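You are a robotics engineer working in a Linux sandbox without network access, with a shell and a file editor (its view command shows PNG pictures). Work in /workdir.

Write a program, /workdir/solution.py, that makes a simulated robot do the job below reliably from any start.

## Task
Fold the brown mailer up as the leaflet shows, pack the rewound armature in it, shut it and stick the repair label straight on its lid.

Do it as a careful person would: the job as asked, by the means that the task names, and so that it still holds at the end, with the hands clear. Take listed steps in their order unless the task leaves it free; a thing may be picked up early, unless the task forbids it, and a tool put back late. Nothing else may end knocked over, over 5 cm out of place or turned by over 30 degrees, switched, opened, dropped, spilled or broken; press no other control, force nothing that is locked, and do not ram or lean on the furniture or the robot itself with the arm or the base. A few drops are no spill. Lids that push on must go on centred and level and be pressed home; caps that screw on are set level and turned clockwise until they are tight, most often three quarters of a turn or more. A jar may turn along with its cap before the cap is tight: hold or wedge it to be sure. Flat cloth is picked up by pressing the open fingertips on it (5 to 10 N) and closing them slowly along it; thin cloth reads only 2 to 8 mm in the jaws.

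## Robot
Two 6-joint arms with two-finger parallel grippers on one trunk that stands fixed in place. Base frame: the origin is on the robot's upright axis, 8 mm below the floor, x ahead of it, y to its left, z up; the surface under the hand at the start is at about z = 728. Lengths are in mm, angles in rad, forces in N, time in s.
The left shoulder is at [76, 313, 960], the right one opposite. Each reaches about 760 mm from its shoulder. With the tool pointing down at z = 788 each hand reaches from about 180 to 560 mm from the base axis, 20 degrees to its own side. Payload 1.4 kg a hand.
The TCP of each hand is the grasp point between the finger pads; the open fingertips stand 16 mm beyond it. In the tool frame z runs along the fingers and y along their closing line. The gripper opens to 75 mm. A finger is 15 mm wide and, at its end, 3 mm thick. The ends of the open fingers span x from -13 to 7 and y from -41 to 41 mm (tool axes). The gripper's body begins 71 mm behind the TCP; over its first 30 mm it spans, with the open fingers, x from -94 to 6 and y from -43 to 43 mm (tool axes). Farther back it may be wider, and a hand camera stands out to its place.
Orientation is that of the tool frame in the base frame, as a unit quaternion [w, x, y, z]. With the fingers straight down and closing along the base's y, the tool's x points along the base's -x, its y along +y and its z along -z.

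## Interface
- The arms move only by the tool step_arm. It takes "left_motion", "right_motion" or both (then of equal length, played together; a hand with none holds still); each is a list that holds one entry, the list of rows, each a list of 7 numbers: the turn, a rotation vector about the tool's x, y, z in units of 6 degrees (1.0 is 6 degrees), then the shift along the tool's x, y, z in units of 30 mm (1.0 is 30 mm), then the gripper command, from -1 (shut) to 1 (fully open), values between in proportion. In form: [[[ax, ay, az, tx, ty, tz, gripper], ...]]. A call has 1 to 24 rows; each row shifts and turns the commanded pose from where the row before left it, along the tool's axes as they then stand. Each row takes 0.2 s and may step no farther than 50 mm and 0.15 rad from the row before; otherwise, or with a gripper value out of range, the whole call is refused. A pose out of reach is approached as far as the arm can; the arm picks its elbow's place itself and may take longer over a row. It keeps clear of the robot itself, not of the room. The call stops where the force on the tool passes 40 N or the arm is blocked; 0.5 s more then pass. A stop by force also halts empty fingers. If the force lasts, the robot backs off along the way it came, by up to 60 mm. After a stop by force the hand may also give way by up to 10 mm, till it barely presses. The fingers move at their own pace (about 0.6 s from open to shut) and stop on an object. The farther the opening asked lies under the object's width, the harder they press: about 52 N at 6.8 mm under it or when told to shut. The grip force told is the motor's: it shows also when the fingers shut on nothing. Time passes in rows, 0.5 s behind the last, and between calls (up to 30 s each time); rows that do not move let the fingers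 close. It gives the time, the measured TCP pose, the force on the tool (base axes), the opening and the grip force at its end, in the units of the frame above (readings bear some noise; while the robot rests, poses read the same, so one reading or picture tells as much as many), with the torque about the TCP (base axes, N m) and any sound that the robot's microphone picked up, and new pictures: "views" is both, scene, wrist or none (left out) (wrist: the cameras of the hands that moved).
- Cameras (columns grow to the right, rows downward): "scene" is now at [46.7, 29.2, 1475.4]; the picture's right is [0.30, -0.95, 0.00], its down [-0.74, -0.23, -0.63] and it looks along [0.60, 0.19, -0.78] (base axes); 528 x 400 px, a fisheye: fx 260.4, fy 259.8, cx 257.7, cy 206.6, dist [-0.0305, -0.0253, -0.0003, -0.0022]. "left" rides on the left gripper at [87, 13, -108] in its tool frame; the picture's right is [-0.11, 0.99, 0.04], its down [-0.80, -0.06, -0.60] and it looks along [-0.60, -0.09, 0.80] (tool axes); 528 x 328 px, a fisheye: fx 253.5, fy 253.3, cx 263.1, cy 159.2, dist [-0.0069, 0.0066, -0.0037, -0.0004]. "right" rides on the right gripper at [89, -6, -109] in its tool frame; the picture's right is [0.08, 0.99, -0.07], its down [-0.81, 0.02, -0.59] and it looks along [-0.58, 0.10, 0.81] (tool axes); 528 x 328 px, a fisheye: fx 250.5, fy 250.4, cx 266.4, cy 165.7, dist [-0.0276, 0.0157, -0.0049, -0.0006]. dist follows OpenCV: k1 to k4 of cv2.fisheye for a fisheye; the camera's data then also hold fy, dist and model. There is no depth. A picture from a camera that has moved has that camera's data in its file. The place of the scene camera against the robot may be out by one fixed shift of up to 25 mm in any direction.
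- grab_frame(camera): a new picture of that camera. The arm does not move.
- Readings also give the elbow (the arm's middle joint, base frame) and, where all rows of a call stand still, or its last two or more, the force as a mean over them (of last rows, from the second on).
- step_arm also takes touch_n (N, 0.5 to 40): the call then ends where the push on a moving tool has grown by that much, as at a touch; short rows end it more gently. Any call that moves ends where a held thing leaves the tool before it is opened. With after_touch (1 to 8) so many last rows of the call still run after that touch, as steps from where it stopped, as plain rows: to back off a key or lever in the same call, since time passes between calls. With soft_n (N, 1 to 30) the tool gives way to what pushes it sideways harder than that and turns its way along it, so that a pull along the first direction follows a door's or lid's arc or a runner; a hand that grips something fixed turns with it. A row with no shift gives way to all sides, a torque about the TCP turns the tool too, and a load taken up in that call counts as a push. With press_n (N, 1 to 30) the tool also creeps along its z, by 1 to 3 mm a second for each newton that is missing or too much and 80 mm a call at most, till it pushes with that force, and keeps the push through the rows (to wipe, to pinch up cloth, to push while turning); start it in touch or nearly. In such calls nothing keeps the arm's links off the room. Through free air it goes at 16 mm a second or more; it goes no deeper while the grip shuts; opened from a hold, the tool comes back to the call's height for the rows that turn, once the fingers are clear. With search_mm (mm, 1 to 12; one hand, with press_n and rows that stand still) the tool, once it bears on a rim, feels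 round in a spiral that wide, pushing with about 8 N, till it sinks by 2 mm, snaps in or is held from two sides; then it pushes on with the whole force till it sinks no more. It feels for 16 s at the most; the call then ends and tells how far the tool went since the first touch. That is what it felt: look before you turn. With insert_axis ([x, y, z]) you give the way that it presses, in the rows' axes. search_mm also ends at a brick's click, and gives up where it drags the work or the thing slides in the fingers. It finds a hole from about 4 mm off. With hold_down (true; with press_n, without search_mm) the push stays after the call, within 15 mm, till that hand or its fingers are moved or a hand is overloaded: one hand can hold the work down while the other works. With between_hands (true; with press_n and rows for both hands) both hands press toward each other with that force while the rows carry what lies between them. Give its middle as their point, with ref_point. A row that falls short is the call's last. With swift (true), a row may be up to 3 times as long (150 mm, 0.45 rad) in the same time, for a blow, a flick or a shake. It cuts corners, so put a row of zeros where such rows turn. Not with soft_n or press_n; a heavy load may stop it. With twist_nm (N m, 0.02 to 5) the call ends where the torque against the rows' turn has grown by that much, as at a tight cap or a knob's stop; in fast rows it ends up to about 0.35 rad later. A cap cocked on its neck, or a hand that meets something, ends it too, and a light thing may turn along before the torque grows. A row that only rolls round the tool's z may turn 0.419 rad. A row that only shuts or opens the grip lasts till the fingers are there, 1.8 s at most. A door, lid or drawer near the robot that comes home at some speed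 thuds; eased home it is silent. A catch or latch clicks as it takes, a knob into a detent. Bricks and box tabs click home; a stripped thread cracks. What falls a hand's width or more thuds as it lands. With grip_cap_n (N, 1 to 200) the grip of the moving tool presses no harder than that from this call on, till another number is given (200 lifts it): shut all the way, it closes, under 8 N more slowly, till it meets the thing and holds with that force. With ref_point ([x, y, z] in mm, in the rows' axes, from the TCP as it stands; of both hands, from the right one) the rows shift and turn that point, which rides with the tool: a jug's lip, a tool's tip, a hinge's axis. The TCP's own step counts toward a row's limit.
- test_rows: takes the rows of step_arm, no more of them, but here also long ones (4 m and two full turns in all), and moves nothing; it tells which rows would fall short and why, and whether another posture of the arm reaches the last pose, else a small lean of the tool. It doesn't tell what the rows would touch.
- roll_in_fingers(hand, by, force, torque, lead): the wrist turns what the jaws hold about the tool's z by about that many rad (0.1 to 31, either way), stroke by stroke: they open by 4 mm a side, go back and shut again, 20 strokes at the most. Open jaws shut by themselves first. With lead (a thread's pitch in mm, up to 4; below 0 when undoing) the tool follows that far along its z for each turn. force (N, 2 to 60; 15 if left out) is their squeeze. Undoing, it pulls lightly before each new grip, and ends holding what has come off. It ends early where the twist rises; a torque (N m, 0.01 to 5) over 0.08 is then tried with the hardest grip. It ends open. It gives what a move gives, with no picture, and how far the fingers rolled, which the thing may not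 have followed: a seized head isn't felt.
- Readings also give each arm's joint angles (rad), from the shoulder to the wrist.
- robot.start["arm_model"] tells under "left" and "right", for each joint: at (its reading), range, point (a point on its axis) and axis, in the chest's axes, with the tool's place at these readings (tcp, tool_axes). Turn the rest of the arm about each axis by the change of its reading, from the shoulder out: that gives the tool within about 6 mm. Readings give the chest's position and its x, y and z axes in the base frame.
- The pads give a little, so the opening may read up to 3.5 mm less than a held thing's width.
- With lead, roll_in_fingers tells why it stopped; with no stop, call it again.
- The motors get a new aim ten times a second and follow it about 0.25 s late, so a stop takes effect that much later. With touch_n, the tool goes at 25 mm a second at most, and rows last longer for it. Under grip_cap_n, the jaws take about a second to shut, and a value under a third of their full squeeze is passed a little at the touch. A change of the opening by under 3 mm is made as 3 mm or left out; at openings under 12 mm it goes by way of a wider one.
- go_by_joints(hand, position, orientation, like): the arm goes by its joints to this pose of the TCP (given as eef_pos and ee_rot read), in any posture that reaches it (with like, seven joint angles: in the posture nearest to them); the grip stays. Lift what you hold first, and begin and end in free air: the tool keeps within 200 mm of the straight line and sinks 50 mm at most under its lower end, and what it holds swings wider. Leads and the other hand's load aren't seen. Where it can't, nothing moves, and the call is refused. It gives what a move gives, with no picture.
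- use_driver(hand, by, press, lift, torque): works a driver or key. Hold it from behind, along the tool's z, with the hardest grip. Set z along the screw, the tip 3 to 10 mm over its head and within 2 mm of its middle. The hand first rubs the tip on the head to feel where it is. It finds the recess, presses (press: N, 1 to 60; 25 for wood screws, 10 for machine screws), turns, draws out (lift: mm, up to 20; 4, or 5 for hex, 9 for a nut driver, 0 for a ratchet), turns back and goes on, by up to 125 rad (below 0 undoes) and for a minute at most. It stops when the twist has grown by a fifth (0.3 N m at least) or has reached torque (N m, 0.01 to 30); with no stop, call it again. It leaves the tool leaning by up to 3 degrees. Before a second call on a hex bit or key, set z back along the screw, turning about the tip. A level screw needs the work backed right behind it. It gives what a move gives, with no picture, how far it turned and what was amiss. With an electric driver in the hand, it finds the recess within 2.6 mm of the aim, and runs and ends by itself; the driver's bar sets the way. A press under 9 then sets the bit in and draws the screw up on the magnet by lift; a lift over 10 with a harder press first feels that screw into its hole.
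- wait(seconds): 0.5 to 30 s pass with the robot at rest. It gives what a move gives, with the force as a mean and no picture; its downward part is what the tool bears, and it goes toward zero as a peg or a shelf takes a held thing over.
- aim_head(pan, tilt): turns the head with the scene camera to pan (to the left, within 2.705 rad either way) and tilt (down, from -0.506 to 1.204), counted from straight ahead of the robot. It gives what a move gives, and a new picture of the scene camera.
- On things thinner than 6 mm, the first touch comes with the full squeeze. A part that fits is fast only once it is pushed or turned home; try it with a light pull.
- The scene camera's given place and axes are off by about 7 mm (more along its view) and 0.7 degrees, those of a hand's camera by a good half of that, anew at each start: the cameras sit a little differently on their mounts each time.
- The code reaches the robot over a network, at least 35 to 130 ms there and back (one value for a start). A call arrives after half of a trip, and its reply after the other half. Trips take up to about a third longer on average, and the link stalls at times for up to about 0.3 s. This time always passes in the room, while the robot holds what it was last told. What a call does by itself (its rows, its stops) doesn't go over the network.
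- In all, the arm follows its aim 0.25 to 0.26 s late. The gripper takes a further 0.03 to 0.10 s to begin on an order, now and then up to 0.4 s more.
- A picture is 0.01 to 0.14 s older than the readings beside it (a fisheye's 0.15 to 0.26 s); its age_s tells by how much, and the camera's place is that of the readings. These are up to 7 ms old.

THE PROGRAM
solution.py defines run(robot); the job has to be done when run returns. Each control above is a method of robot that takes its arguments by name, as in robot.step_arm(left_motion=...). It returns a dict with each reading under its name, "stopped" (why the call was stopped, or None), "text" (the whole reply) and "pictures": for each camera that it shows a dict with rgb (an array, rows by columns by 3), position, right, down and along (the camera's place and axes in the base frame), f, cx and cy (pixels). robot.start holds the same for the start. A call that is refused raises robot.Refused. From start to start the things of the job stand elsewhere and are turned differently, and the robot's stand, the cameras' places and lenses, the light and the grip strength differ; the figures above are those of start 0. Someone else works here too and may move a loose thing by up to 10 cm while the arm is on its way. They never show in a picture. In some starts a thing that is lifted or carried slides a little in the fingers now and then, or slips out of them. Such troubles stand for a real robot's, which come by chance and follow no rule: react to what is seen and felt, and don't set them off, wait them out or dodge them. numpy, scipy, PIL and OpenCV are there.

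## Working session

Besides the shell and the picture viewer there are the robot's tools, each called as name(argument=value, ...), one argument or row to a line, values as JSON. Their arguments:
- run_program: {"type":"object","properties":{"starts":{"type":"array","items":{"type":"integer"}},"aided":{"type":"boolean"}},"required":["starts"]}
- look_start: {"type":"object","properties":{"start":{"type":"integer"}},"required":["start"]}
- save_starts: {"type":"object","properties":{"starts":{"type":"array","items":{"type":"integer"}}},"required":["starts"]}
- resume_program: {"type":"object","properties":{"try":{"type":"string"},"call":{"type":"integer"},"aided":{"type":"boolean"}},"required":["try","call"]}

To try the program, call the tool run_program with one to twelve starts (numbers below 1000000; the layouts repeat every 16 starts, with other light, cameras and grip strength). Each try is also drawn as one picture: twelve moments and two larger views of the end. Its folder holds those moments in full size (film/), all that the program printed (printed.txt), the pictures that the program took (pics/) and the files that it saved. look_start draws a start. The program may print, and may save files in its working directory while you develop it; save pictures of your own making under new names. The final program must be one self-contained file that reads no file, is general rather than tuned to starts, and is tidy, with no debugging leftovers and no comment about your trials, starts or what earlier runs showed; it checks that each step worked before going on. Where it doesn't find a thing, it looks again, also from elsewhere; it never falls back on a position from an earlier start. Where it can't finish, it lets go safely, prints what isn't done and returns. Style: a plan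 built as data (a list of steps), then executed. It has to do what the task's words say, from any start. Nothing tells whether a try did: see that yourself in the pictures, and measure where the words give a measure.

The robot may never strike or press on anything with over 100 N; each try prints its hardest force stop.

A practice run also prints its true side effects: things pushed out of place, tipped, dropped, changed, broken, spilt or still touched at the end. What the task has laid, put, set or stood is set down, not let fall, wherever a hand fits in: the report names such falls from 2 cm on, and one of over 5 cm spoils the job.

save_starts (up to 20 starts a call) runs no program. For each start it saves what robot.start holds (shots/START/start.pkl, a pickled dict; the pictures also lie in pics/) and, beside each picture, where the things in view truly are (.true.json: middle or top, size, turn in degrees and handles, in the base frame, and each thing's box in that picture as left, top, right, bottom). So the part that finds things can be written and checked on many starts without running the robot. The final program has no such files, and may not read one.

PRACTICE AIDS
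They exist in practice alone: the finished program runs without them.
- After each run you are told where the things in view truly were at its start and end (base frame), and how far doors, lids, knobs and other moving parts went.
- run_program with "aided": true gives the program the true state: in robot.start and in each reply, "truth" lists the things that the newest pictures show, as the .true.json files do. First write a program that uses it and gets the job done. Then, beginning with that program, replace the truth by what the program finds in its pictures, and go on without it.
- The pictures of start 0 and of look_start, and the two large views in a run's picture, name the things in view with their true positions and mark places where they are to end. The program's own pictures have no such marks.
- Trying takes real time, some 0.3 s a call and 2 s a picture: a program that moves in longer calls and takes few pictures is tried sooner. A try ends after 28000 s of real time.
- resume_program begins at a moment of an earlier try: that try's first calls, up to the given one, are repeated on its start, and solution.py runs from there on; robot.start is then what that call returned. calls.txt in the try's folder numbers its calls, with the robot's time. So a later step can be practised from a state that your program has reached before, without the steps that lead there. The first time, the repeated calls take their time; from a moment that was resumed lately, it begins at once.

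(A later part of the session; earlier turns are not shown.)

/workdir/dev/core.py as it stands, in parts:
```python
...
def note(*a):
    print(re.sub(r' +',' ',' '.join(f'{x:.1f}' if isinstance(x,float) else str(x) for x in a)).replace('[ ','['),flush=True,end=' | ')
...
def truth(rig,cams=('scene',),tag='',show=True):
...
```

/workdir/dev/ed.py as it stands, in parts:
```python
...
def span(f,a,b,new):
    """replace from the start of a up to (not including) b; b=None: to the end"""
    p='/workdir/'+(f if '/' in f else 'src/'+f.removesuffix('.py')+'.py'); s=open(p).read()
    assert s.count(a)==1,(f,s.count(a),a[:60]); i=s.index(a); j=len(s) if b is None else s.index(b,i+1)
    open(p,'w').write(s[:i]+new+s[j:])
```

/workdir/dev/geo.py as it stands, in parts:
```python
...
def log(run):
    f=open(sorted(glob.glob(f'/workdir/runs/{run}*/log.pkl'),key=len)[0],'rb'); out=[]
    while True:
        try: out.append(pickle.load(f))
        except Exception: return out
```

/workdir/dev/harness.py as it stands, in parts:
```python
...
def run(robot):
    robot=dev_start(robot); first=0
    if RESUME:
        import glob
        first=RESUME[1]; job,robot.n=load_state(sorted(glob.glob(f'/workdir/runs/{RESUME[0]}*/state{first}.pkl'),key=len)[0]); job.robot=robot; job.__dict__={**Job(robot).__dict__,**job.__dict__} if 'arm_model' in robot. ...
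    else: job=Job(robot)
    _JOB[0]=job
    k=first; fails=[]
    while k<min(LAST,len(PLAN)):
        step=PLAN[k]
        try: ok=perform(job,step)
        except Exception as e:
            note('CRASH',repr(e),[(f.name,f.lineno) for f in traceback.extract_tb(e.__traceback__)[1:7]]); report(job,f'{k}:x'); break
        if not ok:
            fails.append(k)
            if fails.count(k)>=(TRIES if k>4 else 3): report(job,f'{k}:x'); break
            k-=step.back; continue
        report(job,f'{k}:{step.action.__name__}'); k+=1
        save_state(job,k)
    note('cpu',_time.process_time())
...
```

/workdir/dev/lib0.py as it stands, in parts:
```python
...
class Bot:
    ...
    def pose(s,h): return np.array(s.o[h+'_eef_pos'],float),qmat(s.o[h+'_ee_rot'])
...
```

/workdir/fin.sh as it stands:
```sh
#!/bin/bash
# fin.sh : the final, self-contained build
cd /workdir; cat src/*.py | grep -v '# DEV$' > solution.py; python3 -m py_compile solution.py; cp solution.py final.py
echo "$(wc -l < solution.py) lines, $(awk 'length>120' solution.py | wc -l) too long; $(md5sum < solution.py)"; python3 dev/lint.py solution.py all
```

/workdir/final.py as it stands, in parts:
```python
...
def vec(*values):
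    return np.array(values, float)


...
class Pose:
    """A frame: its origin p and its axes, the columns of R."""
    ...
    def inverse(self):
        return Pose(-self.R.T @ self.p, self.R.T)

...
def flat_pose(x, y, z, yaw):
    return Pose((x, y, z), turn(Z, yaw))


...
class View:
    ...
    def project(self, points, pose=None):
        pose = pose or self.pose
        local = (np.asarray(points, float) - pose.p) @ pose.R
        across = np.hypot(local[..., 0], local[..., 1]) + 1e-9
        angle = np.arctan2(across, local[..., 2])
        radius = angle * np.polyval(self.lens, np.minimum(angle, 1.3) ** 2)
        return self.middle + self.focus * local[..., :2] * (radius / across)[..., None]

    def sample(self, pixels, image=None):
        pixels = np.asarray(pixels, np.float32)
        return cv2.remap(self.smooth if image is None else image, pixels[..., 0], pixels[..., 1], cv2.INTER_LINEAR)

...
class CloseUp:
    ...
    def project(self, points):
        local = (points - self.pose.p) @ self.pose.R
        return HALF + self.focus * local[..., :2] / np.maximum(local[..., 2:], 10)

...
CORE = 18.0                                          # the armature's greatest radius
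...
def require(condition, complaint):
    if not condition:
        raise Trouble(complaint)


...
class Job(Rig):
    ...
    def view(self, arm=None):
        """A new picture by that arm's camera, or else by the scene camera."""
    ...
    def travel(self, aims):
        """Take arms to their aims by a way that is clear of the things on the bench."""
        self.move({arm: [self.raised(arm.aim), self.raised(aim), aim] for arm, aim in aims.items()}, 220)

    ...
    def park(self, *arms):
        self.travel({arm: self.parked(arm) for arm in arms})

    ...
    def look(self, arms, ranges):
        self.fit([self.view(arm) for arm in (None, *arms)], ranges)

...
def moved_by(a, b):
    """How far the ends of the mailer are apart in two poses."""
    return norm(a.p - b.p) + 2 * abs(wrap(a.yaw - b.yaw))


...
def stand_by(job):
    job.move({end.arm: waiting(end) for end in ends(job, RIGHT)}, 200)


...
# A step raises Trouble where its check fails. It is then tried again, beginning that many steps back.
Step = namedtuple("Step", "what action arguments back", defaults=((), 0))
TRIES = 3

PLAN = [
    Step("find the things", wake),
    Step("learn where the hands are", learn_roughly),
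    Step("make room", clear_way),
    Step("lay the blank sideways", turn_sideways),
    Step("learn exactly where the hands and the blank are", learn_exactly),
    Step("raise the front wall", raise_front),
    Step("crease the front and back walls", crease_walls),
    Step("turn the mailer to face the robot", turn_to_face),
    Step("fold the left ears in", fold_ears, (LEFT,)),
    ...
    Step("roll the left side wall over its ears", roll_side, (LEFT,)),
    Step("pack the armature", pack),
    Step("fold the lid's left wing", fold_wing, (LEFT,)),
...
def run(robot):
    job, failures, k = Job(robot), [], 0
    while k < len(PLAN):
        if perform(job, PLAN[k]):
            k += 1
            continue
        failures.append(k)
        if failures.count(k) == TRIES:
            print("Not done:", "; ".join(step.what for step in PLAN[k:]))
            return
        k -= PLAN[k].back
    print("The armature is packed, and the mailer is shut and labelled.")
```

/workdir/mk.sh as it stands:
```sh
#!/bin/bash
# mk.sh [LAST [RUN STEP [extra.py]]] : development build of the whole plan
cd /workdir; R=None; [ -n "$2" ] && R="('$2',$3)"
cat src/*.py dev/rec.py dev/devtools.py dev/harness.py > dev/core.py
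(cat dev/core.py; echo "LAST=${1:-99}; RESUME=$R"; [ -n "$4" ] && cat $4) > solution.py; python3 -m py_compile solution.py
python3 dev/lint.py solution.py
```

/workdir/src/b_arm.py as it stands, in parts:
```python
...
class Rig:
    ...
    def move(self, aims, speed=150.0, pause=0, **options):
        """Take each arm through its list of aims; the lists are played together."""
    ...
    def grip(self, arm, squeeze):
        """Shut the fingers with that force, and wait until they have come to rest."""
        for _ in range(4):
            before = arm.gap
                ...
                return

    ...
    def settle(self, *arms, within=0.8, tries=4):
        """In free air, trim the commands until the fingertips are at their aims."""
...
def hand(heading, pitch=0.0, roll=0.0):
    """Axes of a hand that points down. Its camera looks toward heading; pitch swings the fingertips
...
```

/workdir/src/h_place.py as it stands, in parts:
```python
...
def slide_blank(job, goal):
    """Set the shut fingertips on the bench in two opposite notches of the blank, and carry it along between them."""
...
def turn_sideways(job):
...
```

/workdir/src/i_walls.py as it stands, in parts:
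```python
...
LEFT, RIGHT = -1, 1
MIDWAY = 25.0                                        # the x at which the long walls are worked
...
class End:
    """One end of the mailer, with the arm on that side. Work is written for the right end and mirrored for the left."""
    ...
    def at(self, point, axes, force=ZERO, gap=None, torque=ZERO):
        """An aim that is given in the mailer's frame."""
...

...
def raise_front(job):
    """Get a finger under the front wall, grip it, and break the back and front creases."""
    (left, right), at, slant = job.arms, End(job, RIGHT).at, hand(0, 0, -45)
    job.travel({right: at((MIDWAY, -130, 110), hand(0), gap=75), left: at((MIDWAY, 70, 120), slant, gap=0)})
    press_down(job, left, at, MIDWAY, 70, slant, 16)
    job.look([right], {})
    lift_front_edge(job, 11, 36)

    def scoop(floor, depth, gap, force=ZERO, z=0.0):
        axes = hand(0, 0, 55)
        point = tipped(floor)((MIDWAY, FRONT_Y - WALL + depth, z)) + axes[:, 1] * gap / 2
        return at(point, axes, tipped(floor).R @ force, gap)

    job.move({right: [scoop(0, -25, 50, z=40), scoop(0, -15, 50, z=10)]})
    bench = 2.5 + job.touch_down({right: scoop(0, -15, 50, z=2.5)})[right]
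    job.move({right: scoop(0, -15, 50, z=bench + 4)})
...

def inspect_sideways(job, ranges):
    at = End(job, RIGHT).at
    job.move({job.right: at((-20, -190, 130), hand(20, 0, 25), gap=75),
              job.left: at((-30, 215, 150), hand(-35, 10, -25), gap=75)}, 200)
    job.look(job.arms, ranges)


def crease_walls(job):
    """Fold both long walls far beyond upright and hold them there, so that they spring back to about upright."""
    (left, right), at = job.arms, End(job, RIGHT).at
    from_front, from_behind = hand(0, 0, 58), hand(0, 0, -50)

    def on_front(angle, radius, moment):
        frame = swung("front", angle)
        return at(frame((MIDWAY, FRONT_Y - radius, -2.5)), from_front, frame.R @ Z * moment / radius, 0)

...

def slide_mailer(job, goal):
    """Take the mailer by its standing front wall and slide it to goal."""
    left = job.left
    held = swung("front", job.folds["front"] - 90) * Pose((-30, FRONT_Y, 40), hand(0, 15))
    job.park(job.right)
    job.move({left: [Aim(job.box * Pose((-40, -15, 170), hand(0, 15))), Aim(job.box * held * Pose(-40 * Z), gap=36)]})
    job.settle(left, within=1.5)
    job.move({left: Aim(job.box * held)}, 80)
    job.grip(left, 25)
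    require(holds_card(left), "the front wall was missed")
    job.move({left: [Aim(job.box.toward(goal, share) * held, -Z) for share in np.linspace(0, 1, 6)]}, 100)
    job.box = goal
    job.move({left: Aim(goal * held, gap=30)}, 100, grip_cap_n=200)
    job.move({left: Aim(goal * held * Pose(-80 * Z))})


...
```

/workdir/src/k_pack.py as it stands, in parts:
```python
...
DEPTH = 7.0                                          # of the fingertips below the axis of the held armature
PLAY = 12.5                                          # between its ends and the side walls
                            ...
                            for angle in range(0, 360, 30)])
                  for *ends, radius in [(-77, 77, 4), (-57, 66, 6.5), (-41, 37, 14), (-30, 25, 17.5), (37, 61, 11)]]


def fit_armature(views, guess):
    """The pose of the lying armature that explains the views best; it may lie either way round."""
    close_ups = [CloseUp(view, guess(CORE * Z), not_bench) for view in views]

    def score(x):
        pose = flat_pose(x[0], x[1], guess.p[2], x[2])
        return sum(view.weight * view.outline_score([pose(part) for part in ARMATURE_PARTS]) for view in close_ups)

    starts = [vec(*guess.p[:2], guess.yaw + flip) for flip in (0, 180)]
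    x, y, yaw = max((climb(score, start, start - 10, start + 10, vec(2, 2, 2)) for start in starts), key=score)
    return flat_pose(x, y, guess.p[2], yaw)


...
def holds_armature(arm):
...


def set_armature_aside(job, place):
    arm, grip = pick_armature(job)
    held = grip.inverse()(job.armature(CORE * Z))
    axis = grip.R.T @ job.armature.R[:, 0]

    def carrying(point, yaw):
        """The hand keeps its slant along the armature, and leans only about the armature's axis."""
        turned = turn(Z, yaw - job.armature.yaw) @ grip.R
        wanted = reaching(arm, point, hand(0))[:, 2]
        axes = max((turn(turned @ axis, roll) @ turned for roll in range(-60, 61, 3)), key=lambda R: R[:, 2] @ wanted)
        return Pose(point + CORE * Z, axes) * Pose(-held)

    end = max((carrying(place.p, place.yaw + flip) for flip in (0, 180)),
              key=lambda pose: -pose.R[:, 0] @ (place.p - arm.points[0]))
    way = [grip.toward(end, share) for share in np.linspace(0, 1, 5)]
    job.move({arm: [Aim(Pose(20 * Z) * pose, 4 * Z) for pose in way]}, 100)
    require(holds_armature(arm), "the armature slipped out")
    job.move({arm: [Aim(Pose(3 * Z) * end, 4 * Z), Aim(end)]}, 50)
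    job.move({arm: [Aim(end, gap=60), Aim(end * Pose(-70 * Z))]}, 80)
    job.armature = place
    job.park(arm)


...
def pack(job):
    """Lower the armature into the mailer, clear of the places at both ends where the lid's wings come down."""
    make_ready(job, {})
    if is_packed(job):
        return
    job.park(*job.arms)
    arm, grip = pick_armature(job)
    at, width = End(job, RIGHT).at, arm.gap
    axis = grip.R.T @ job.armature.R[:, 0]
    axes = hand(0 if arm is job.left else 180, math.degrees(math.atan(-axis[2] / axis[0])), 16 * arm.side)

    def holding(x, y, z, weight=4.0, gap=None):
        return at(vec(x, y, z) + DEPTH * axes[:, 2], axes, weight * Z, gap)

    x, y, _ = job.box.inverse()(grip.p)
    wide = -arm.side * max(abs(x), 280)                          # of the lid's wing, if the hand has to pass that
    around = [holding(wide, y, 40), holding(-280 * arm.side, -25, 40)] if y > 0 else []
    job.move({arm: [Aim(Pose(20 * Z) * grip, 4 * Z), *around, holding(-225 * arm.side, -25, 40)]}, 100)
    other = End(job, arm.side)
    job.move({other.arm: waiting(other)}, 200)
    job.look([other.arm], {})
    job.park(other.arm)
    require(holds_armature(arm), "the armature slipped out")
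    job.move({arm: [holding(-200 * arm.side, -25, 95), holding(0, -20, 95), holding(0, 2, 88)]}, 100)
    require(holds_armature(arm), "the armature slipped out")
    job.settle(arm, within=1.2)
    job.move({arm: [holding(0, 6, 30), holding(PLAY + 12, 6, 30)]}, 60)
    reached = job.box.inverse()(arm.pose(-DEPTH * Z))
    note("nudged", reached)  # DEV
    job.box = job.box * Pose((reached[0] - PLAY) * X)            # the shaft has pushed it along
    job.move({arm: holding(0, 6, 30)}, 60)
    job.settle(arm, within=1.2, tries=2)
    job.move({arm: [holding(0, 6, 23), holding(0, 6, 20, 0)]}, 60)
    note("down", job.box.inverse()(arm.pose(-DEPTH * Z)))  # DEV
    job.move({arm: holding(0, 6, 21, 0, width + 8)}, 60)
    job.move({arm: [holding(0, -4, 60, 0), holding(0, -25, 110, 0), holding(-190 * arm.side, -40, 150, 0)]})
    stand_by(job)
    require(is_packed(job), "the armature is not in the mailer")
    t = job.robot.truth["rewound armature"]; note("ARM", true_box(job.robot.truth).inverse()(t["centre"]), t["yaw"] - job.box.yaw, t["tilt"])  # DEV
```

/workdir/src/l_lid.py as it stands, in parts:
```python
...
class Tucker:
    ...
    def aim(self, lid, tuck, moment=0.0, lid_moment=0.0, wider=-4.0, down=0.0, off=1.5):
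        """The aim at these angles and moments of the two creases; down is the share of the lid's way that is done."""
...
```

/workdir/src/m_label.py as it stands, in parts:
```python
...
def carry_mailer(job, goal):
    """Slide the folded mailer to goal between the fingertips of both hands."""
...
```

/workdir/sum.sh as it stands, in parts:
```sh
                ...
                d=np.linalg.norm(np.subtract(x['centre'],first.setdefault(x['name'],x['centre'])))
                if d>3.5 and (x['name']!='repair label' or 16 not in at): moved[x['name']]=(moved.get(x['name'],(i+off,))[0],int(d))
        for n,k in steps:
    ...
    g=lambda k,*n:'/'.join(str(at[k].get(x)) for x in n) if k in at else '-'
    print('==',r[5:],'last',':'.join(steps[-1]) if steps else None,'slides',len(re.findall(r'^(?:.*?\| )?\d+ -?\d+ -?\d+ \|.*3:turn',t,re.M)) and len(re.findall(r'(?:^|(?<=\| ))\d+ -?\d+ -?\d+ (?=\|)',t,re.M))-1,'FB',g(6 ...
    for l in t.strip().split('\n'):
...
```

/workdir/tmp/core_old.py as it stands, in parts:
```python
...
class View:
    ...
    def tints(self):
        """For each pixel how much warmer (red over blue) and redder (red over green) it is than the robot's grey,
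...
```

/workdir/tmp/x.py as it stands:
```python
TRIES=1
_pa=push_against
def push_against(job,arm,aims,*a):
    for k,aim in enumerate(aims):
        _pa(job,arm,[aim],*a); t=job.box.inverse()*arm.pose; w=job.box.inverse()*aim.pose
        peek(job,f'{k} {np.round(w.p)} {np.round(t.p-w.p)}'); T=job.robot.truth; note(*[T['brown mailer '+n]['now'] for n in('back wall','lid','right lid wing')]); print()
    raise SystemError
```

```bash
cd /workdir && sed -n 1,75p src/d_vision.py; sed -n 1,60p src/f_things.py; grep -o "#[0-9]* 11:roll_side" runs/127_start69/out.txt runs/127_start70/out.txt; cat last.sh dev/once.py; cat > tmp/e.py <<'EOF'
import sys; sys.path.insert(0,'dev'); from ed import *
sub('k_pack','''    job.move({arm: [holding(-200 * arm.side''','''    job.view(arm)  # DEV
    job.move({arm: [holding(-200 * arm.side''')
sub('k_pack','''    job.move({arm: [holding(0, 6, 30), holding(PLAY''','''    job.view(arm)  # DEV
    job.move({arm: [holding(0, 6, 30), holding(PLAY''')
EOF
python3 tmp/e.py; ./mk.sh 13 127_start69 12 dev/once.py
```

```text
# ---------------------------------------------------------------- pictures

class View:
    """A picture, and the pose (right, down, along) of the camera that took it."""

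    def __init__(self, picture):
        self.rgb = np.ascontiguousarray(picture["rgb"])
        self.smooth = cv2.GaussianBlur(self.rgb.astype(np.float32), (0, 0), 0.6)
        self.focus, self.middle = vec(picture["f"], picture["fy"]), vec(picture["cx"], picture["cy"])
        self.lens = np.r_[np.asarray(picture["dist"])[::-1], 1.0]
        u, _, v = np.linalg.svd(np.c_[picture["right"], picture["down"], picture["along"]])
        self.pose = self.told = Pose(picture["position"], u @ v)
        red, green, blue = np.moveaxis(np.log(self.smooth + 4), 2, 0)
        self.tints = np.array([red - blue, red - green, green])    # how warm, how red and how light each pixel is
        self.green = None                                          # 1 on the bench, 0 on what is grey
        self.brown = None                                          # how warm the card is
        self.fingers, self.links = [], []                          # the corners of what of the robot is in view

    def project(self, points, pose=None):
        pose = pose or self.pose
        local = (np.asarray(points, float) - pose.p) @ pose.R
        across = np.hypot(local[..., 0], local[..., 1]) + 1e-9
        angle = np.arctan2(across, local[..., 2])
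        radius = angle * np.polyval(self.lens, np.minimum(angle, 1.3) ** 2)
        return self.middle + self.focus * local[..., :2] * (radius / across)[..., None]

    def sample(self, pixels, image=None):
        pixels = np.asarray(pixels, np.float32)
        return cv2.remap(self.smooth if image is None else image, pixels[..., 0], pixels[..., 1], cv2.INTER_LINEAR)

    def bench_tints(self):
        """The usual tints of the greenest pixels, which show the bench."""
        warm, red, light = self.tints
        green = np.where(light > np.log(35), np.minimum(-red, warm - red + 0.1), -1)
        return np.median(self.tints[:, green > np.percentile(green, 98) - 0.12], axis=1)

    def foot_tints(self):
        middle = self.rgb.shape[1] // 2
        return np.median(self.tints[:, -30:, middle - 50:middle + 50], axis=(1, 2))

    def balance(self, grey, bench):
        """Count the colours from the tints of grey and in measure of the bench's, and the light from the bench's."""
        self.tints -= np.float32([*grey, self.bench_tints()[2]])[:, None, None]
        warm, red, _ = self.tints
        self.green = (warm / 2 - red) / max(bench[0] / 2 - bench[1], 0.1)
        red *= np.where(red < 0, -0.3 / min(bench[1], -0.12), 1)


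# Evidence of a stuff in a view: 1 where it shows, -1 where it does not.

def all_of(*tests):
    return np.float32(np.clip(np.minimum.reduce(tests), -1, 1))


def card(view):
    """About 0 on the dark hands, which may hide the card."""
    warm, red, light = view.tints
    brown = all_of((warm / view.brown - 0.54) / 0.2, (red + 0.06) / 0.08)
    return np.where((red > -0.18) & (light < -0.45) & (brown < 0), 0.1 * brown, brown)


def not_bench(view):
    return all_of((view.tints[1] + 0.12) / 0.08)


def copper(view):
    warm, red, _ = view.tints
    return all_of((warm - 0.35) / 0.25, (red - 0.1) / 0.2)


def colourless(view):
    return all_of((0.52 - view.green) / 0.25, (0.27 - view.tints[0]) / 0.08)


def paper(view):
# ---------------------------------------------------------------- finding the things

CELL = 4.0
GRID = np.dstack(np.meshgrid(np.arange(0, 900, CELL), np.arange(-760, 760, CELL), indexing="ij"))
FEEDER_HEIGHT = 75.0
CORE = 18.0                                          # the armature's greatest radius


def oblong(x0, x1, half_width):
    return [(x0, half_width), (x1, half_width), (x1, -half_width), (x0, -half_width)]


LABEL = oblong(-33, 33, 35)                          # x leads from the label's foot to its head
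FEEDER = oblong(-9, 109, 60)                         # in the label's frame

# How a thing looks from above: its height, the least fit that counts, and patches of
# (stuff, weight, outlines, outlines left out).
Look = namedtuple("Look", "height least patches")
BLANK_LOOK = Look(CARD, 0.25, [(card, 1.0, [panel.outline for panel in PANELS.values()], [])])
ARMATURE_LOOK = Look(CORE, 0.61, [
    (not_bench, 0.1, [oblong(-40, 38, 13), oblong(38, 58, 7)], []),
    (not_bench, -0.4, [oblong(-95, 95, 36)], [oblong(-50, 45, 23), oblong(45, 66, 17), oblong(-80, 80, 11)]),
    (dark_grey, 0.2, [oblong(-24, 20, 10), oblong(43, 56, 5)], []),
    (copper, -0.1, [oblong(-18, 14, 10)], []),
    (copper, 0.2, [oblong(-40, -31, 9), oblong(27, 36, 9)], [])])
LABEL_LOOK = Look(FEEDER_HEIGHT, 0.74, [
    (paper, 0.4, [oblong(-28, 28, 30)], []),
    (slate, 0.4, [oblong(-5, 105, 56)], [oblong(-40, 40, 42)]),
    (not_bench, -0.2, [oblong(0, 130, 100)], [oblong(-40, 115, 80)])])


def top_view(view, image, z):
    return view.sample(view.project(np.dstack([GRID, np.full(GRID.shape[:2], z)])), image)


def paint(shape, outlines, origin):
    """A mask of the outlines on a grid of cells whose first one lies at origin."""
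    mask = np.zeros(shape, np.uint8)
    for outline in outlines:
        cv2.fillPoly(mask, [np.int32(16 * (np.array(outline)[:, :2] - origin)[:, ::-1] / CELL)], 1, shift=4)
    return mask


def cells_near(point, radius):
    return np.linalg.norm(GRID - point[:2], axis=2) < radius


def spot(view, look, level, region, yaws=range(-180, 180, 5)):
    """The pose within a region of cells at which a thing best fits the view, and how well, from -1 to 1."""
    height, _, patches = look
    half = int(max(norm(corner) for patch in patches for outline in patch[2] for corner in outline) / CELL) + 1
    seen = np.ones(view.rgb.shape[:2], np.float32)
    for corners in view.links + view.fingers:
        cv2.fillConvexPoly(seen, cv2.convexHull(np.int32(view.project(corners))), 0)
    maps = {stuff: np.pad(top_view(view, seen * stuff(view), level + height), half) for stuff, *_ in patches}
    found = []
    for yaw in yaws:
        scores = np.where(region, 0.0, -2.0)
        for stuff, weight, *outlines in patches:
            inside, left_out = (paint([2 * half + 1] * 2, [outline @ turn(Z, -yaw)[:2, :2] for outline in part],
runs/127_start69/out.txt:#358 11:roll_side
runs/127_start70/out.txt:#363 11:roll_side
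#!/bin/bash
# last.sh [n]: out.txt of the latest run (all its starts)
N=${1:-$(ls /workdir/runs | tail -1 | cut -c1-3)}
for d in /workdir/runs/${N}_*; do echo "== $(basename $d)"; cat $d/out.txt; done
TRIES=1
```

resume_program(
  try="127_start69",
  call=358,
  aided=true,
)

```text
start 69: the program ran to its end; ended at 623 s after 42 calls; force stops 0; side effects: none; picture: runs/129_start69/film.png
truly, at the start (base frame, mm): brown mailer middle [292.0, -140.0, 723.0], turned 114.0 degrees; rewound armature middle [335.0, 195.0, 740.0], turned 60.0 degrees; brown mailer inside top [289.0, -142.0, 725.0], turned 114.0 degrees; repair label middle [468.0, -492.0, 797.0], turned -56.0 degrees; brown mailer right wall top middle [228.0, 7.0, 723.0], turned to -0.0 degrees (shut 90.0, open 0.0); brown mailer right outer wall middle [241.0, -23.0, 723.0], turned to -0.0 degrees (shut 90.0, open 0.0); brown mailer right front ear middle [314.0, -5.0, 723.0], turned to -0.0 degrees (shut 90.0, open 0.0); brown mailer right inner wall middle [215.0, 36.0, 723.0], turned to 0.0 degrees (shut 90.0, open 0.0); brown mailer right back ear middle [178.0, -65.0, 723.0], turned to 0.0 degrees (shut 90.0, open 0.0); brown mailer front wall middle [362.0, -110.0, 723.0], turned to -0.0 degrees (shut 90.0, open 0.0); brown mailer back wall middle [223.0, -171.0, 723.0], turned to -0.0 degrees (shut 90.0, open 0.0); brown mailer lid middle [154.0, -201.0, 723.0], turned to -0.0 degrees (shut 90.0, open 0.0); brown mailer left front ear middle [407.0, -216.0, 723.0], turned to -0.0 degrees (shut 90.0, open 0.0); brown mailer left outer wall middle [344.0, -258.0, 723.0], turned to -0.0 degrees (shut 90.0, open 0.0); brown mailer left lid wing middle [198.0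, -300.0, 723.0], turned to 0.0 degrees (shut 90.0, open 0.0); brown mailer left back ear middle [270.0, -276.0, 723.0], turned to 0.0 degrees (shut 90.0, open 0.0)
truly, at the end (base frame, mm): brown mailer middle [379.0, -28.0, 723.0], turned -83.0 degrees; rewound armature middle [388.0, -29.0, 743.0], turned -82.0 degrees; brown mailer inside top [383.0, -28.0, 725.0], turned -83.0 degrees; repair label middle [468.0, -492.0, 797.0], turned -56.0 degrees; brown mailer right lid wing middle [439.0, -130.0, 827.0], turned to -0.7 degrees (shut 90.0, open 0.0); brown mailer left lid wing middle [411.0, 85.0, 827.0], turned to -0.9 degrees (shut 90.0, open 0.0); brown mailer right wall top middle [391.0, -123.0, 782.0], turned to 94.0 degrees (shut 90.0, open 0.0); brown mailer left wall top middle [367.0, 66.0, 782.0], turned to 94.2 degrees (shut 90.0, open 0.0); brown mailer right outer wall middle [392.0, -126.0, 753.0], turned to 89.5 degrees (shut 90.0, open 0.0); brown mailer left outer wall middle [366.0, 69.0, 753.0], turned to 89.6 degrees (shut 90.0, open 0.0); brown mailer right inner wall middle [391.0, -119.0, 753.0], turned to 85.3 degrees (shut 90.0, open 0.0); brown mailer left inner wall middle [367.0, 62.0, 753.0], turned to 85.1 degrees (shut 90.0, open 0.0); brown mailer tuck flap middle [425.0, -22.0, 898.0], turned to -1.3 degrees (shut 90.0, open 0.0); brown mailer lid middle [424.0, -22.0, 827.0], turned to -0.1 degrees (shut 90.0, open 0.0); brown mailer back wall middle [425.0, -22.0, 753.0], turned to 90.4 degrees (shut 90.0, open 0.0); brown mailer front wall middle [332.0, -34.0, 753.0], turned to 89.0 degrees (shut 90.0, open 0.0)
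truly, parts that move: brown mailer right wall top turns from 90 (shut) to 0 (open) degrees: -0 at the start, -0 to 95.6 on the way, 94 at the end; brown mailer right outer wall turns from 90 (shut) to 0 (open) degrees: -0 at the start, -0 to 90.4 on the way, 89.5 at the end; brown mailer right front ear turns from 90 (shut) to 0 (open) degrees: -0 at the start, -14.4 to 172 on the way, 89.4 at the end; brown mailer right inner wall turns from 90 (shut) to 0 (open) degrees: 0 at the start, 0 to 109.3 on the way, 85.3 at the end; brown mailer right back ear turns from 90 (shut) to 0 (open) degrees: 0 at the start, -26 to 153.7 on the way, 89.4 at the end; brown mailer front wall turns from 90 (shut) to 0 (open) degrees: -0 at the start, -0 to 143.3 on the way, 89 at the end; brown mailer back wall turns from 90 (shut) to 0 (open) degrees: -0 at the start, -0 to 147.1 on the way, 90.4 at the end; brown mailer lid turns from 90 (shut) to 0 (open) degrees: -0 at the start, -1.6 to 1.5 on the way, -0.1 at the end
```

```bash
cd /workdir && ./last.sh; cat > tmp/t.py <<'EOF'
import sys; sys.path.insert(0,'dev')
from geo import *
L=log('129'); ims=[]; gap=75
for nm,kw,o,tag in L:
    gap=o.get('left_grip_width',gap)
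    if nm=='grab_frame' and 24<gap<44: ims.append(cv2.resize(o['pictures'][kw['camera']]['rgb'][:328,:,::-1],None,fx=1,fy=1))
cv2.imwrite('tmp/m.png',np.vstack([np.hstack(ims[:2]),np.hstack(ims[2:4])]))
EOF
python3 tmp/t.py
```

```text
== 129_start69
 look B=90 F=89 Lbe=89 Lfe=90 Li=85(90) Lo=90 Lt=94(90) Rbe=89 Rfe=89 Ri=85(90) Ro=90(96) Rt=94(90) |  look | packed [0.1 0.4 0.2] | armature [372. 364. 724.4] 0.0 0.86 |  look | nudged [23. 5.7 35. ] | down [-0.6 6.7 22.7] |  look | packed [1.3 1.9 1.6] | ARM [2.2 8.8 21.5] 1.0 11 | #400 12:pack (379, -28, -83) | 
cpu 11.7 | 
```

View /workdir/tmp/m.png

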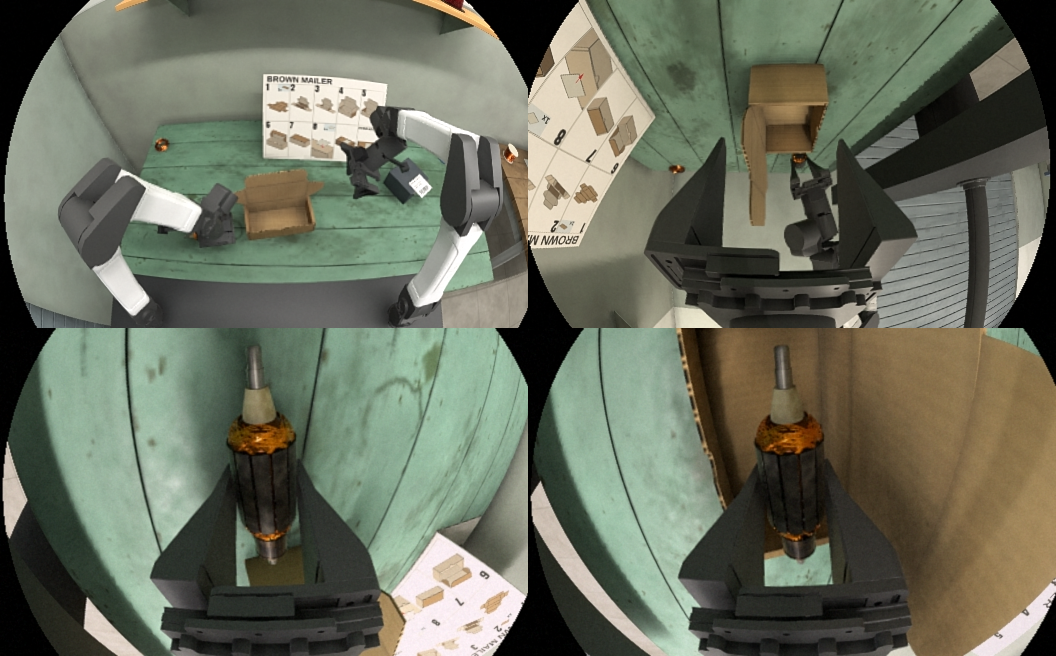

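```bash
cd /workdir && cp keep/src_128/k_pack.py src/k_pack.py && cat > tmp/e.py <<'EOF'
import sys; sys.path.insert(0,'dev'); from ed import *
sub('k_pack','''

def fit_armature(''','''RIDGE = np.array([[(x, y, np.interp(abs(x), (27, 38), (17, 12))) for x in range(-38, 39)] for y in range(-6, 7)])


def fit_armature(''')
sub('k_pack','(37, 61, 11)]]\nRIDGE','(37, 61, 11)]]\nRIDGE')
sub('k_pack','''def set_armature_aside(''','''def shift_in_jaws(job, arm):
    """How far along the mailer the held armature sits off the middle of the jaws, by the copper ends of its core."""
    view, expected = job.view(arm), Pose(arm.pose(-DEPTH * Z), job.box.R)
    wound = abs(RIDGE[..., 0]) > 27

    def contrast(shift):
        warmth = view.sample(view.project(expected(RIDGE + shift * X)), view.tints[0])
        return warmth[wound].mean() - warmth[~wound].mean()

    note("contrast", np.array([10 * contrast(s) for s in range(-32, 33, 8)]))  # DEV
    return max(range(-35, 36), key=contrast)


def set_armature_aside(''')
span('k_pack','''    job.settle(arm, within=1.2)
    job.move({arm: [holding(0, 6, 30)''','''    stand_by(job)
    require(is''','''    shift = shift_in_jaws(job, arm)
    note("shift", shift, (job.dev(job.robot.truth["rewound armature"]["centre"]) - arm.pose(-DEPTH * Z)) @ job.box.R)  # DEV
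    middle = -np.clip(shift, -28, 28)
    job.move({arm: holding(middle, 2, 88)}, 100)
    job.settle(arm, within=1.2)
    job.move({arm: [holding(middle, 6, 30), holding(middle + PLAY + 12, 6, 30)]}, 60)
    require(holds_armature(arm), "the armature slipped out")
    reached = job.box.inverse()(arm.pose(-DEPTH * Z))
    note("nudged", reached)  # DEV
    job.box = job.box * Pose((reached[0] - middle - PLAY) * X)   # the shaft has pushed it along
    job.move({arm: holding(middle, 6, 30)}, 60)
    job.settle(arm, within=1.2, tries=2)
    job.move({arm: [holding(middle, 6, 23), holding(middle, 6, 20, 0)]}, 60)
    note("down", job.box.inverse()(arm.pose(-DEPTH * Z)))  # DEV
    job.move({arm: holding(middle, 6, 21, 0, width + 8)}, 60)
    job.move({arm: [holding(middle, -4, 60, 0), holding(0, -25, 110, 0), holding(-190 * arm.side, -40, 150, 0)]})
''')
sub('k_pack','''    at, width = End(job, RIGHT).at, arm.gap
    axis =''','''    axis =''')
sub('k_pack','return at(vec(x, y, z) + DEPTH','return End(job, RIGHT).at(vec(x, y, z) + DEPTH')
sub('k_pack','width + 8','2 * CORE + 10')
EOF
python3 tmp/e.py; sed -n 1,14p src/k_pack.py
cat > dev/fault_arm.py <<'EOF'
# practice only: makes the belief about the armature wrong, as if it had been moved after the last look
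TRIES=3; _fa=find_armature
def find_armature(job):
    arm=_fa(job)
    if FAULTS: job.armature=job.armature*Pose(FAULTS.pop(0))
    return arm
EOF
(cat dev/fault_arm.py; echo "FAULTS=[(0,80,0),(0,30,0),(22,0,0)]") > tmp/x.py; ./mk.sh 13 127_start69 12 tmp/x.py
```

```text
# ---------------------------------------------------------------- the armature

DEPTH = 7.0                                          # of the fingertips below the axis of the held armature
PLAY = 12.5                                          # between its ends and the side walls
TRAY = np.array([[(x, y, CARD + CORE) for x in range(-55, 56)] for y in range(-25, 31)])
ARMATURE_PARTS = [np.array([(x, radius * cos(angle), CORE + radius * sin(angle)) for x in ends
                            for angle in range(0, 360, 30)])
                  for *ends, radius in [(-77, 77, 4), (-57, 66, 6.5), (-41, 37, 14), (-30, 25, 17.5), (37, 61, 11)]]
RIDGE = np.array([[(x, y, np.interp(abs(x), (27, 38), (17, 12))) for x in range(-38, 39)] for y in range(-6, 7)])


def fit_armature(views, guess):
    """The pose of the lying armature that explains the views best; it may lie either way round."""
    close_ups = [CloseUp(view, guess(CORE * Z), not_bench) for view in views]
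```

resume_program(
  try="127_start69",
  call=358,
  aided=true,
)

```text
start 69: the program ran to its end; ended at 670 s after 69 calls; force stops 0; side effects: none; picture: runs/130_start69/film.png
truly, at the start (base frame, mm): brown mailer middle [292.0, -140.0, 723.0], turned 114.0 degrees; rewound armature middle [335.0, 195.0, 740.0], turned 60.0 degrees; brown mailer inside top [289.0, -142.0, 725.0], turned 114.0 degrees; repair label middle [468.0, -492.0, 797.0], turned -56.0 degrees; brown mailer right wall top middle [228.0, 7.0, 723.0], turned to -0.0 degrees (shut 90.0, open 0.0); brown mailer right outer wall middle [241.0, -23.0, 723.0], turned to -0.0 degrees (shut 90.0, open 0.0); brown mailer right front ear middle [314.0, -5.0, 723.0], turned to -0.0 degrees (shut 90.0, open 0.0); brown mailer right inner wall middle [215.0, 36.0, 723.0], turned to 0.0 degrees (shut 90.0, open 0.0); brown mailer right back ear middle [178.0, -65.0, 723.0], turned to 0.0 degrees (shut 90.0, open 0.0); brown mailer front wall middle [362.0, -110.0, 723.0], turned to -0.0 degrees (shut 90.0, open 0.0); brown mailer back wall middle [223.0, -171.0, 723.0], turned to -0.0 degrees (shut 90.0, open 0.0); brown mailer lid middle [154.0, -201.0, 723.0], turned to -0.0 degrees (shut 90.0, open 0.0); brown mailer left front ear middle [407.0, -216.0, 723.0], turned to -0.0 degrees (shut 90.0, open 0.0); brown mailer left outer wall middle [344.0, -258.0, 723.0], turned to -0.0 degrees (shut 90.0, open 0.0); brown mailer left lid wing middle [198.0, -300.0, 723.0], turned to 0.0 degrees (shut 90.0, open 0.0); brown mailer left back ear middle [270.0, -276.0, 723.0], turned to 0.0 degrees (shut 90.0, open 0.0)
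truly, at the end (base frame, mm): brown mailer middle [378.0, -25.0, 723.0], turned -81.0 degrees; rewound armature middle [384.0, -29.0, 743.0], turned -82.0 degrees; brown mailer inside top [382.0, -25.0, 725.0], turned -81.0 degrees; repair label middle [468.0, -492.0, 797.0], turned -56.0 degrees; brown mailer left lid wing middle [407.0, 89.0, 827.0], turned to -0.9 degrees (shut 90.0, open 0.0); brown mailer right lid wing middle [440.0, -126.0, 827.0], turned to -0.7 degrees (shut 90.0, open 0.0); brown mailer left wall top middle [364.0, 69.0, 782.0], turned to 94.2 degrees (shut 90.0, open 0.0); brown mailer right wall top middle [392.0, -120.0, 782.0], turned to 94.0 degrees (shut 90.0, open 0.0); brown mailer left outer wall middle [363.0, 72.0, 753.0], turned to 89.6 degrees (shut 90.0, open 0.0); brown mailer right outer wall middle [392.0, -123.0, 753.0], turned to 89.5 degrees (shut 90.0, open 0.0); brown mailer left inner wall middle [364.0, 65.0, 753.0], turned to 85.1 degrees (shut 90.0, open 0.0); brown mailer right inner wall middle [391.0, -116.0, 753.0], turned to 85.3 degrees (shut 90.0, open 0.0); brown mailer tuck flap middle [424.0, -18.0, 898.0], turned to -1.3 degrees (shut 90.0, open 0.0); brown mailer lid middle [423.0, -19.0, 827.0], turned to -0.3 degrees (shut 90.0, open 0.0); brown mailer back wall middle [423.0, -18.0, 753.0], turned to 90.4 degrees (shut 90.0, open 0.0); brown mailer front wall middle [331.0, -32.0, 753.0], turned to 89.1 degrees (shut 90.0, open 0.0)
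truly, parts that move: brown mailer right wall top turns from 90 (shut) to 0 (open) degrees: -0 at the start, -0 to 94 on the way, 94 at the end; brown mailer right outer wall turns from 90 (shut) to 0 (open) degrees: -0 at the start, -0 to 89.5 on the way, 89.5 at the end; brown mailer right front ear turns from 90 (shut) to 0 (open) degrees: -0 at the start, -0 to 89.4 on the way, 89.4 at the end; brown mailer right inner wall turns from 90 (shut) to 0 (open) degrees: 0 at the start, 0 to 85.3 on the way, 85.3 at the end; brown mailer right back ear turns from 90 (shut) to 0 (open) degrees: 0 at the start, 0 to 89.4 on the way, 89.4 at the end; brown mailer front wall turns from 90 (shut) to 0 (open) degrees: -0 at the start, -0 to 89.4 on the way, 89.1 at the end; brown mailer back wall turns from 90 (shut) to 0 (open) degrees: -0 at the start, -0 to 90.5 on the way, 90.4 at the end; brown mailer lid turns from 90 (shut) to 0 (open) degrees: -0 at the start, -0.3 to 0.1 on the way, -0.3 at the end
```

```bash
cd /workdir && ./last.sh
```

```text
== 130_start69
 look B=90 F=89 Li=85(90) Lo=90 Lt=94(90) Ri=85(90) Ro=90(96) Rt=94(90) |  look | packed [0.1 0.4 0.2] | armature [368. 364. 724.4] 0.0 0.86 | pack the armature: the armature was missed
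 look Rbe=89 Rfe=89 |  look | packed [0.1 0.4 0.2] | armature [368. 364. 724.4] 0.0 0.87 | armature [372. 364. 724.4] 0.0 0.87 | pack the armature: the armature was missed
 look |  look | packed [0.1 0.4 0.2] | armature [368. 384. 724.4] 0.0 0.87 |  look | contrast [-4. 9.1 9.4 -0.1 -0.7 -3.9 -3.8 -3.2 -2.7] | shift -20 [-13.9 -1.5 -1.9] | nudged [43.9 7.9 34.9] | down [22. 5.3 22.9] |  look Lfe=90 | packed [1.2 2.2 1.6] | ARM [4.8 5.5 21.5] -0.0 56 | #427 12:pack (378, -25, -81) | 
cpu 24.6 | 
```

```bash
cd /workdir && grep -ho "down \[[^ ]* .*ARM \[[^ ]*" runs/12[5-7]*/out.txt | sed 's/down \[\([^ ]*\) .*ARM \[/\1 /' | awk '{d=$2-$1; s+=d; q+=d*d; a+=$2; n++} END{print n, s/n, sqrt(q/n-s*s/n/n), a/n}'
cat > dev/fault_drop.py <<'EOF'
# practice only: lets the armature go at the given checks, as if it had slipped out
TRIES=4; _ha=holds_armature; _N=[0]
def holds_armature(arm):
    _N[0]+=1
    if _N[0] in DROPS:
        job=_JOB[0]; job.move({arm:arm.aim._replace(gap=46)},400); job.grip(arm,200); note('DROP')
    return _ha(arm)
EOF
(cat dev/fault_drop.py; echo "DROPS=[2,5]") > tmp/x.py; ./mk.sh 17 127_start69 12 tmp/x.py
```

```text
26 1.13077 1.41497 2.07692
```

resume_program(
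  try="127_start69",
  call=358,
  aided=true,
)

```text
start 69: the program ran to its end; ended at 810 s after 189 calls; force stops 0; side effects: none; picture: runs/131_start69/film.png
truly, at the start (base frame, mm): brown mailer middle [292.0, -140.0, 723.0], turned 114.0 degrees; rewound armature middle [335.0, 195.0, 740.0], turned 60.0 degrees; brown mailer inside top [289.0, -142.0, 725.0], turned 114.0 degrees; repair label middle [468.0, -492.0, 797.0], turned -56.0 degrees; brown mailer right wall top middle [228.0, 7.0, 723.0], turned to -0.0 degrees (shut 90.0, open 0.0); brown mailer right outer wall middle [241.0, -23.0, 723.0], turned to -0.0 degrees (shut 90.0, open 0.0); brown mailer right front ear middle [314.0, -5.0, 723.0], turned to -0.0 degrees (shut 90.0, open 0.0); brown mailer right inner wall middle [215.0, 36.0, 723.0], turned to 0.0 degrees (shut 90.0, open 0.0); brown mailer right back ear middle [178.0, -65.0, 723.0], turned to 0.0 degrees (shut 90.0, open 0.0); brown mailer front wall middle [362.0, -110.0, 723.0], turned to -0.0 degrees (shut 90.0, open 0.0); brown mailer back wall middle [223.0, -171.0, 723.0], turned to -0.0 degrees (shut 90.0, open 0.0); brown mailer lid middle [154.0, -201.0, 723.0], turned to -0.0 degrees (shut 90.0, open 0.0); brown mailer left front ear middle [407.0, -216.0, 723.0], turned to -0.0 degrees (shut 90.0, open 0.0); brown mailer left outer wall middle [344.0, -258.0, 723.0], turned to -0.0 degrees (shut 90.0, open 0.0); brown mailer left lid wing middle [198.0, -300.0, 723.0], turned to 0.0 degrees (shut 90.0, open 0.0); brown mailer left back ear middle [270.0, -276.0, 723.0], turned to 0.0 degrees (shut 90.0, open 0.0)
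truly, at the end (base frame, mm): repair label middle [468.0, -492.0, 797.0], turned -56.0 degrees; brown mailer right wall top middle [408.0, -103.0, 782.0], turned to 93.9 degrees (shut 90.0, open 0.0); brown mailer left wall top middle [382.0, 86.0, 782.0], turned to 94.0 degrees (shut 90.0, open 0.0); brown mailer right outer wall middle [408.0, -106.0, 753.0], turned to 89.5 degrees (shut 90.0, open 0.0); brown mailer left outer wall middle [382.0, 89.0, 753.0], turned to 89.6 degrees (shut 90.0, open 0.0); brown mailer left lid wing middle [385.0, 77.0, 759.0], turned to 91.7 degrees (shut 90.0, open 0.0); brown mailer right inner wall middle [407.0, -99.0, 753.0], turned to 85.4 degrees (shut 90.0, open 0.0); brown mailer left inner wall middle [383.0, 82.0, 753.0], turned to 85.3 degrees (shut 90.0, open 0.0); brown mailer lid middle [395.0, -9.0, 780.0], turned to 91.5 degrees (shut 90.0, open 0.0); brown mailer front wall middle [349.0, -15.0, 753.0], turned to 89.1 degrees (shut 90.0, open 0.0); leaflet middle [716.0, -171.0, 855.0], turned -93.0 degrees; label feeder middle [510.0, -464.0, 759.0], turned -56.0 degrees
truly, parts that move: brown mailer right wall top turns from 90 (shut) to 0 (open) degrees: -0 at the start, -0 to 94 on the way, 93.9 at the end; brown mailer right outer wall turns from 90 (shut) to 0 (open) degrees: -0 at the start, -0 to 89.6 on the way, 89.5 at the end; brown mailer right front ear turns from 90 (shut) to 0 (open) degrees: -0 at the start, -0 to 89.4 on the way, 89.4 at the end; brown mailer right inner wall turns from 90 (shut) to 0 (open) degrees: 0 at the start, 0 to 85.4 on the way, 85.4 at the end; brown mailer right back ear turns from 90 (shut) to 0 (open) degrees: 0 at the start, 0 to 89.4 on the way, 89.4 at the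 end; brown mailer front wall turns from 90 (shut) to 0 (open) degrees: -0 at the start, -0 to 89.5 on the way, 89.1 at the end; brown mailer back wall turns from 90 (shut) to 0 (open) degrees: -0 at the start, -0 to 91.3 on the way, 91.3 at the end; brown mailer lid turns from 90 (shut) to 0 (open) degrees: -0 at the start, -0.4 to 91.5 on the way, 91.5 at the end
```

```bash
cd /workdir && ./last.sh | cut -c1-900
```

```text
== 131_start69
 look B=90 F=89 Li=85(90) Lo=90 Lt=94(90) Ri=85(90) Ro=90(96) Rt=94(90) |  look | packed [0.1 0.4 0.2] | armature [372. 364. 724.4] 0.0 0.85 |  look err -1,2,-0 Rbe=89 Rfe=89 | DROP | pack the armature: the armature slipped out
 look |  look | packed [0.1 0.4 0.2] | armature [352. 220. 724.4] -80.0 0.82 | armature [352. 216. 724.4] -75.0 0.83 |  look | DROP | pack the armature: the armature slipped out
 look Lbe=89 |  look | packed [1.3 2.2 1.6] | #420 12:pack (380, -12, -82) | 
 look |  look Lw=92(79) | #438 13:fold_wing (378, -12, -82) | 
 look Lw=92(79) |  look Lw=92(79) Rw=92(98) | #458 14:fold_wing (377, -12, -82) | 
 look err -2,0,-0 Lw=92(79) |  .tuck err -0,24,1 lid=5 tuck=73 |  look Lw=92(79) lid=2 tuck=39 | #478 15:fold_tuck (396, -9, -82) | 
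 look Lw=92(79) |  .-1,-1 lid=8 tuck=55 |  .-1,0 tuck=72 |  .2,0 tuck=91 |  .0,-0 tuck=113 |  .-1,1 lid=5 tuck=123 |  .2,-2 lid=12 |  .0,1 lid=19 |  .1,2 lid=29 |  .0,2 Lfe=90 lid=38 |  .-0,0 lid=47 tuck=127 |  .0,-3 lid=56 |  .1,0 lid=68 |  .pressed lid=92 tuck=88 |  look Lw=92(79) tuck=88(113) | UNR bend_flap:1841l(21, 11, '34') UNR bend_flap:1843l(21, 11, '34') #547 16:shut_lid (395, -8, -82) | 
cpu 48.0 | 
```

```bash
cd /workdir && cat > tmp/e.py <<'EOF'
import sys; sys.path.insert(0,'dev'); from ed import *
sub('k_pack','PLAY = 12.5 ','PLAY = 14.0 ')
sub('k_pack','middle + PLAY + 12','middle + PLAY + 10')
sub('i_walls','''    job.travel({right: at((MIDWAY, -130, 110)''','''    if moved_by(job.box, job.sideways) > 50:
        turn_sideways(job)
    expected = job.box
    job.travel({right: at((MIDWAY, -130, 110)''')
sub('i_walls','''    job.look([right], {})
''','''    job.look([right], {})
    require(moved_by(expected, job.box) < 20, "the blank was moved")
''')
span('i_walls','def inspect_sideways','def crease_walls','')
span('i_walls','    inspect_sideways(job,','def slide_mailer','''

def check_walls(job):
    at = End(job, RIGHT).at
    job.move({job.right: at((-20, -190, 130), hand(20, 0, 25), gap=75),
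              job.left: at((-30, 215, 150), hand(-35, 10, -25), gap=75)}, 200)
    job.look(job.arms, {"front": (30, 93), "back": (15, 100)})
    require(min(job.folds["front"], job.folds["back"]) > 60, "a wall did not stay up")


''')
sub('z_plan','''Step = namedtuple("Step", "what action arguments back", defaults=((), 0))
TRIES = 3
''','''Step = namedtuple("Step", "what action arguments back tries", defaults=((), 0, 3))
''')
sub('z_plan','''crease_walls),
    Step("turn the mailer to face the robot", turn_to_face),''','''crease_walls, tries=1),
    Step("see that both walls stand", check_walls),
    Step("turn the mailer to face the robot", turn_to_face, back=1),''')
sub('z_plan','"pack the armature", pack)','"pack the armature", pack, tries=6)')
sub('z_plan','"make room", clear_way)','"make room", clear_way, tries=6)')
sub('z_plan','== TRIES','== PLAN[k].tries')
sub('dev/harness.py','(TRIES if k>4 else 3)','(min(TRIES,step.tries) if k>4 else step.tries)')
EOF
python3 tmp/e.py; ./fin.sh
sed -i "s/or 16 not in at/or 17 not in at/; s/g(6,'F','B'),g(9,'F','B'),'ears',g(9,/g(7,'F','B'),g(10,'F','B'),'ears',g(10,/; s/g(11,'Lt'/g(12,'Lt'/; s/g(15,'Lw'/g(16,'Lw'/; s/g(16,'lid'/g(17,'lid'/" sum.sh
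cat > dev/fault_move.py <<'EOF'
# practice only: the arms shift the mailer before some steps, and the belief is left as it was
TRIES=3; _pf=perform; _DONE=set()
def perform(job,step):
    k=PLAN.index(step)
    if k in MOVES and k not in _DONE:
        _DONE.add(k); keep=job.box; x,y,a=MOVES[k]; goal=flat_pose(keep.p[0]+x,keep.p[1]+y,keep.p[2],keep.yaw+a)
        if k<=5: slide_blank(job,goal)
        elif k<=17: slide_mailer(job,goal); job.park(job.left)
        else: carry_mailer(job,goal); job.park(*job.arms)
        job.box=keep; note('MOVED')
    return _pf(job,step)
EOF
(cat dev/fault_move.py; echo "MOVES={5:(50,70,0),9:(40,80,10),11:(-50,70,-12),13:(70,50,0),15:(0,90,15),17:(60,70,0),18:(-40,80,10)}") > tmp/x.py; ./mk.sh 99 "" "" tmp/x.py
```

```text
2162 lines, 0 too long; 921d7bb1abf2e0b92a24a4815ad624bc  -
```

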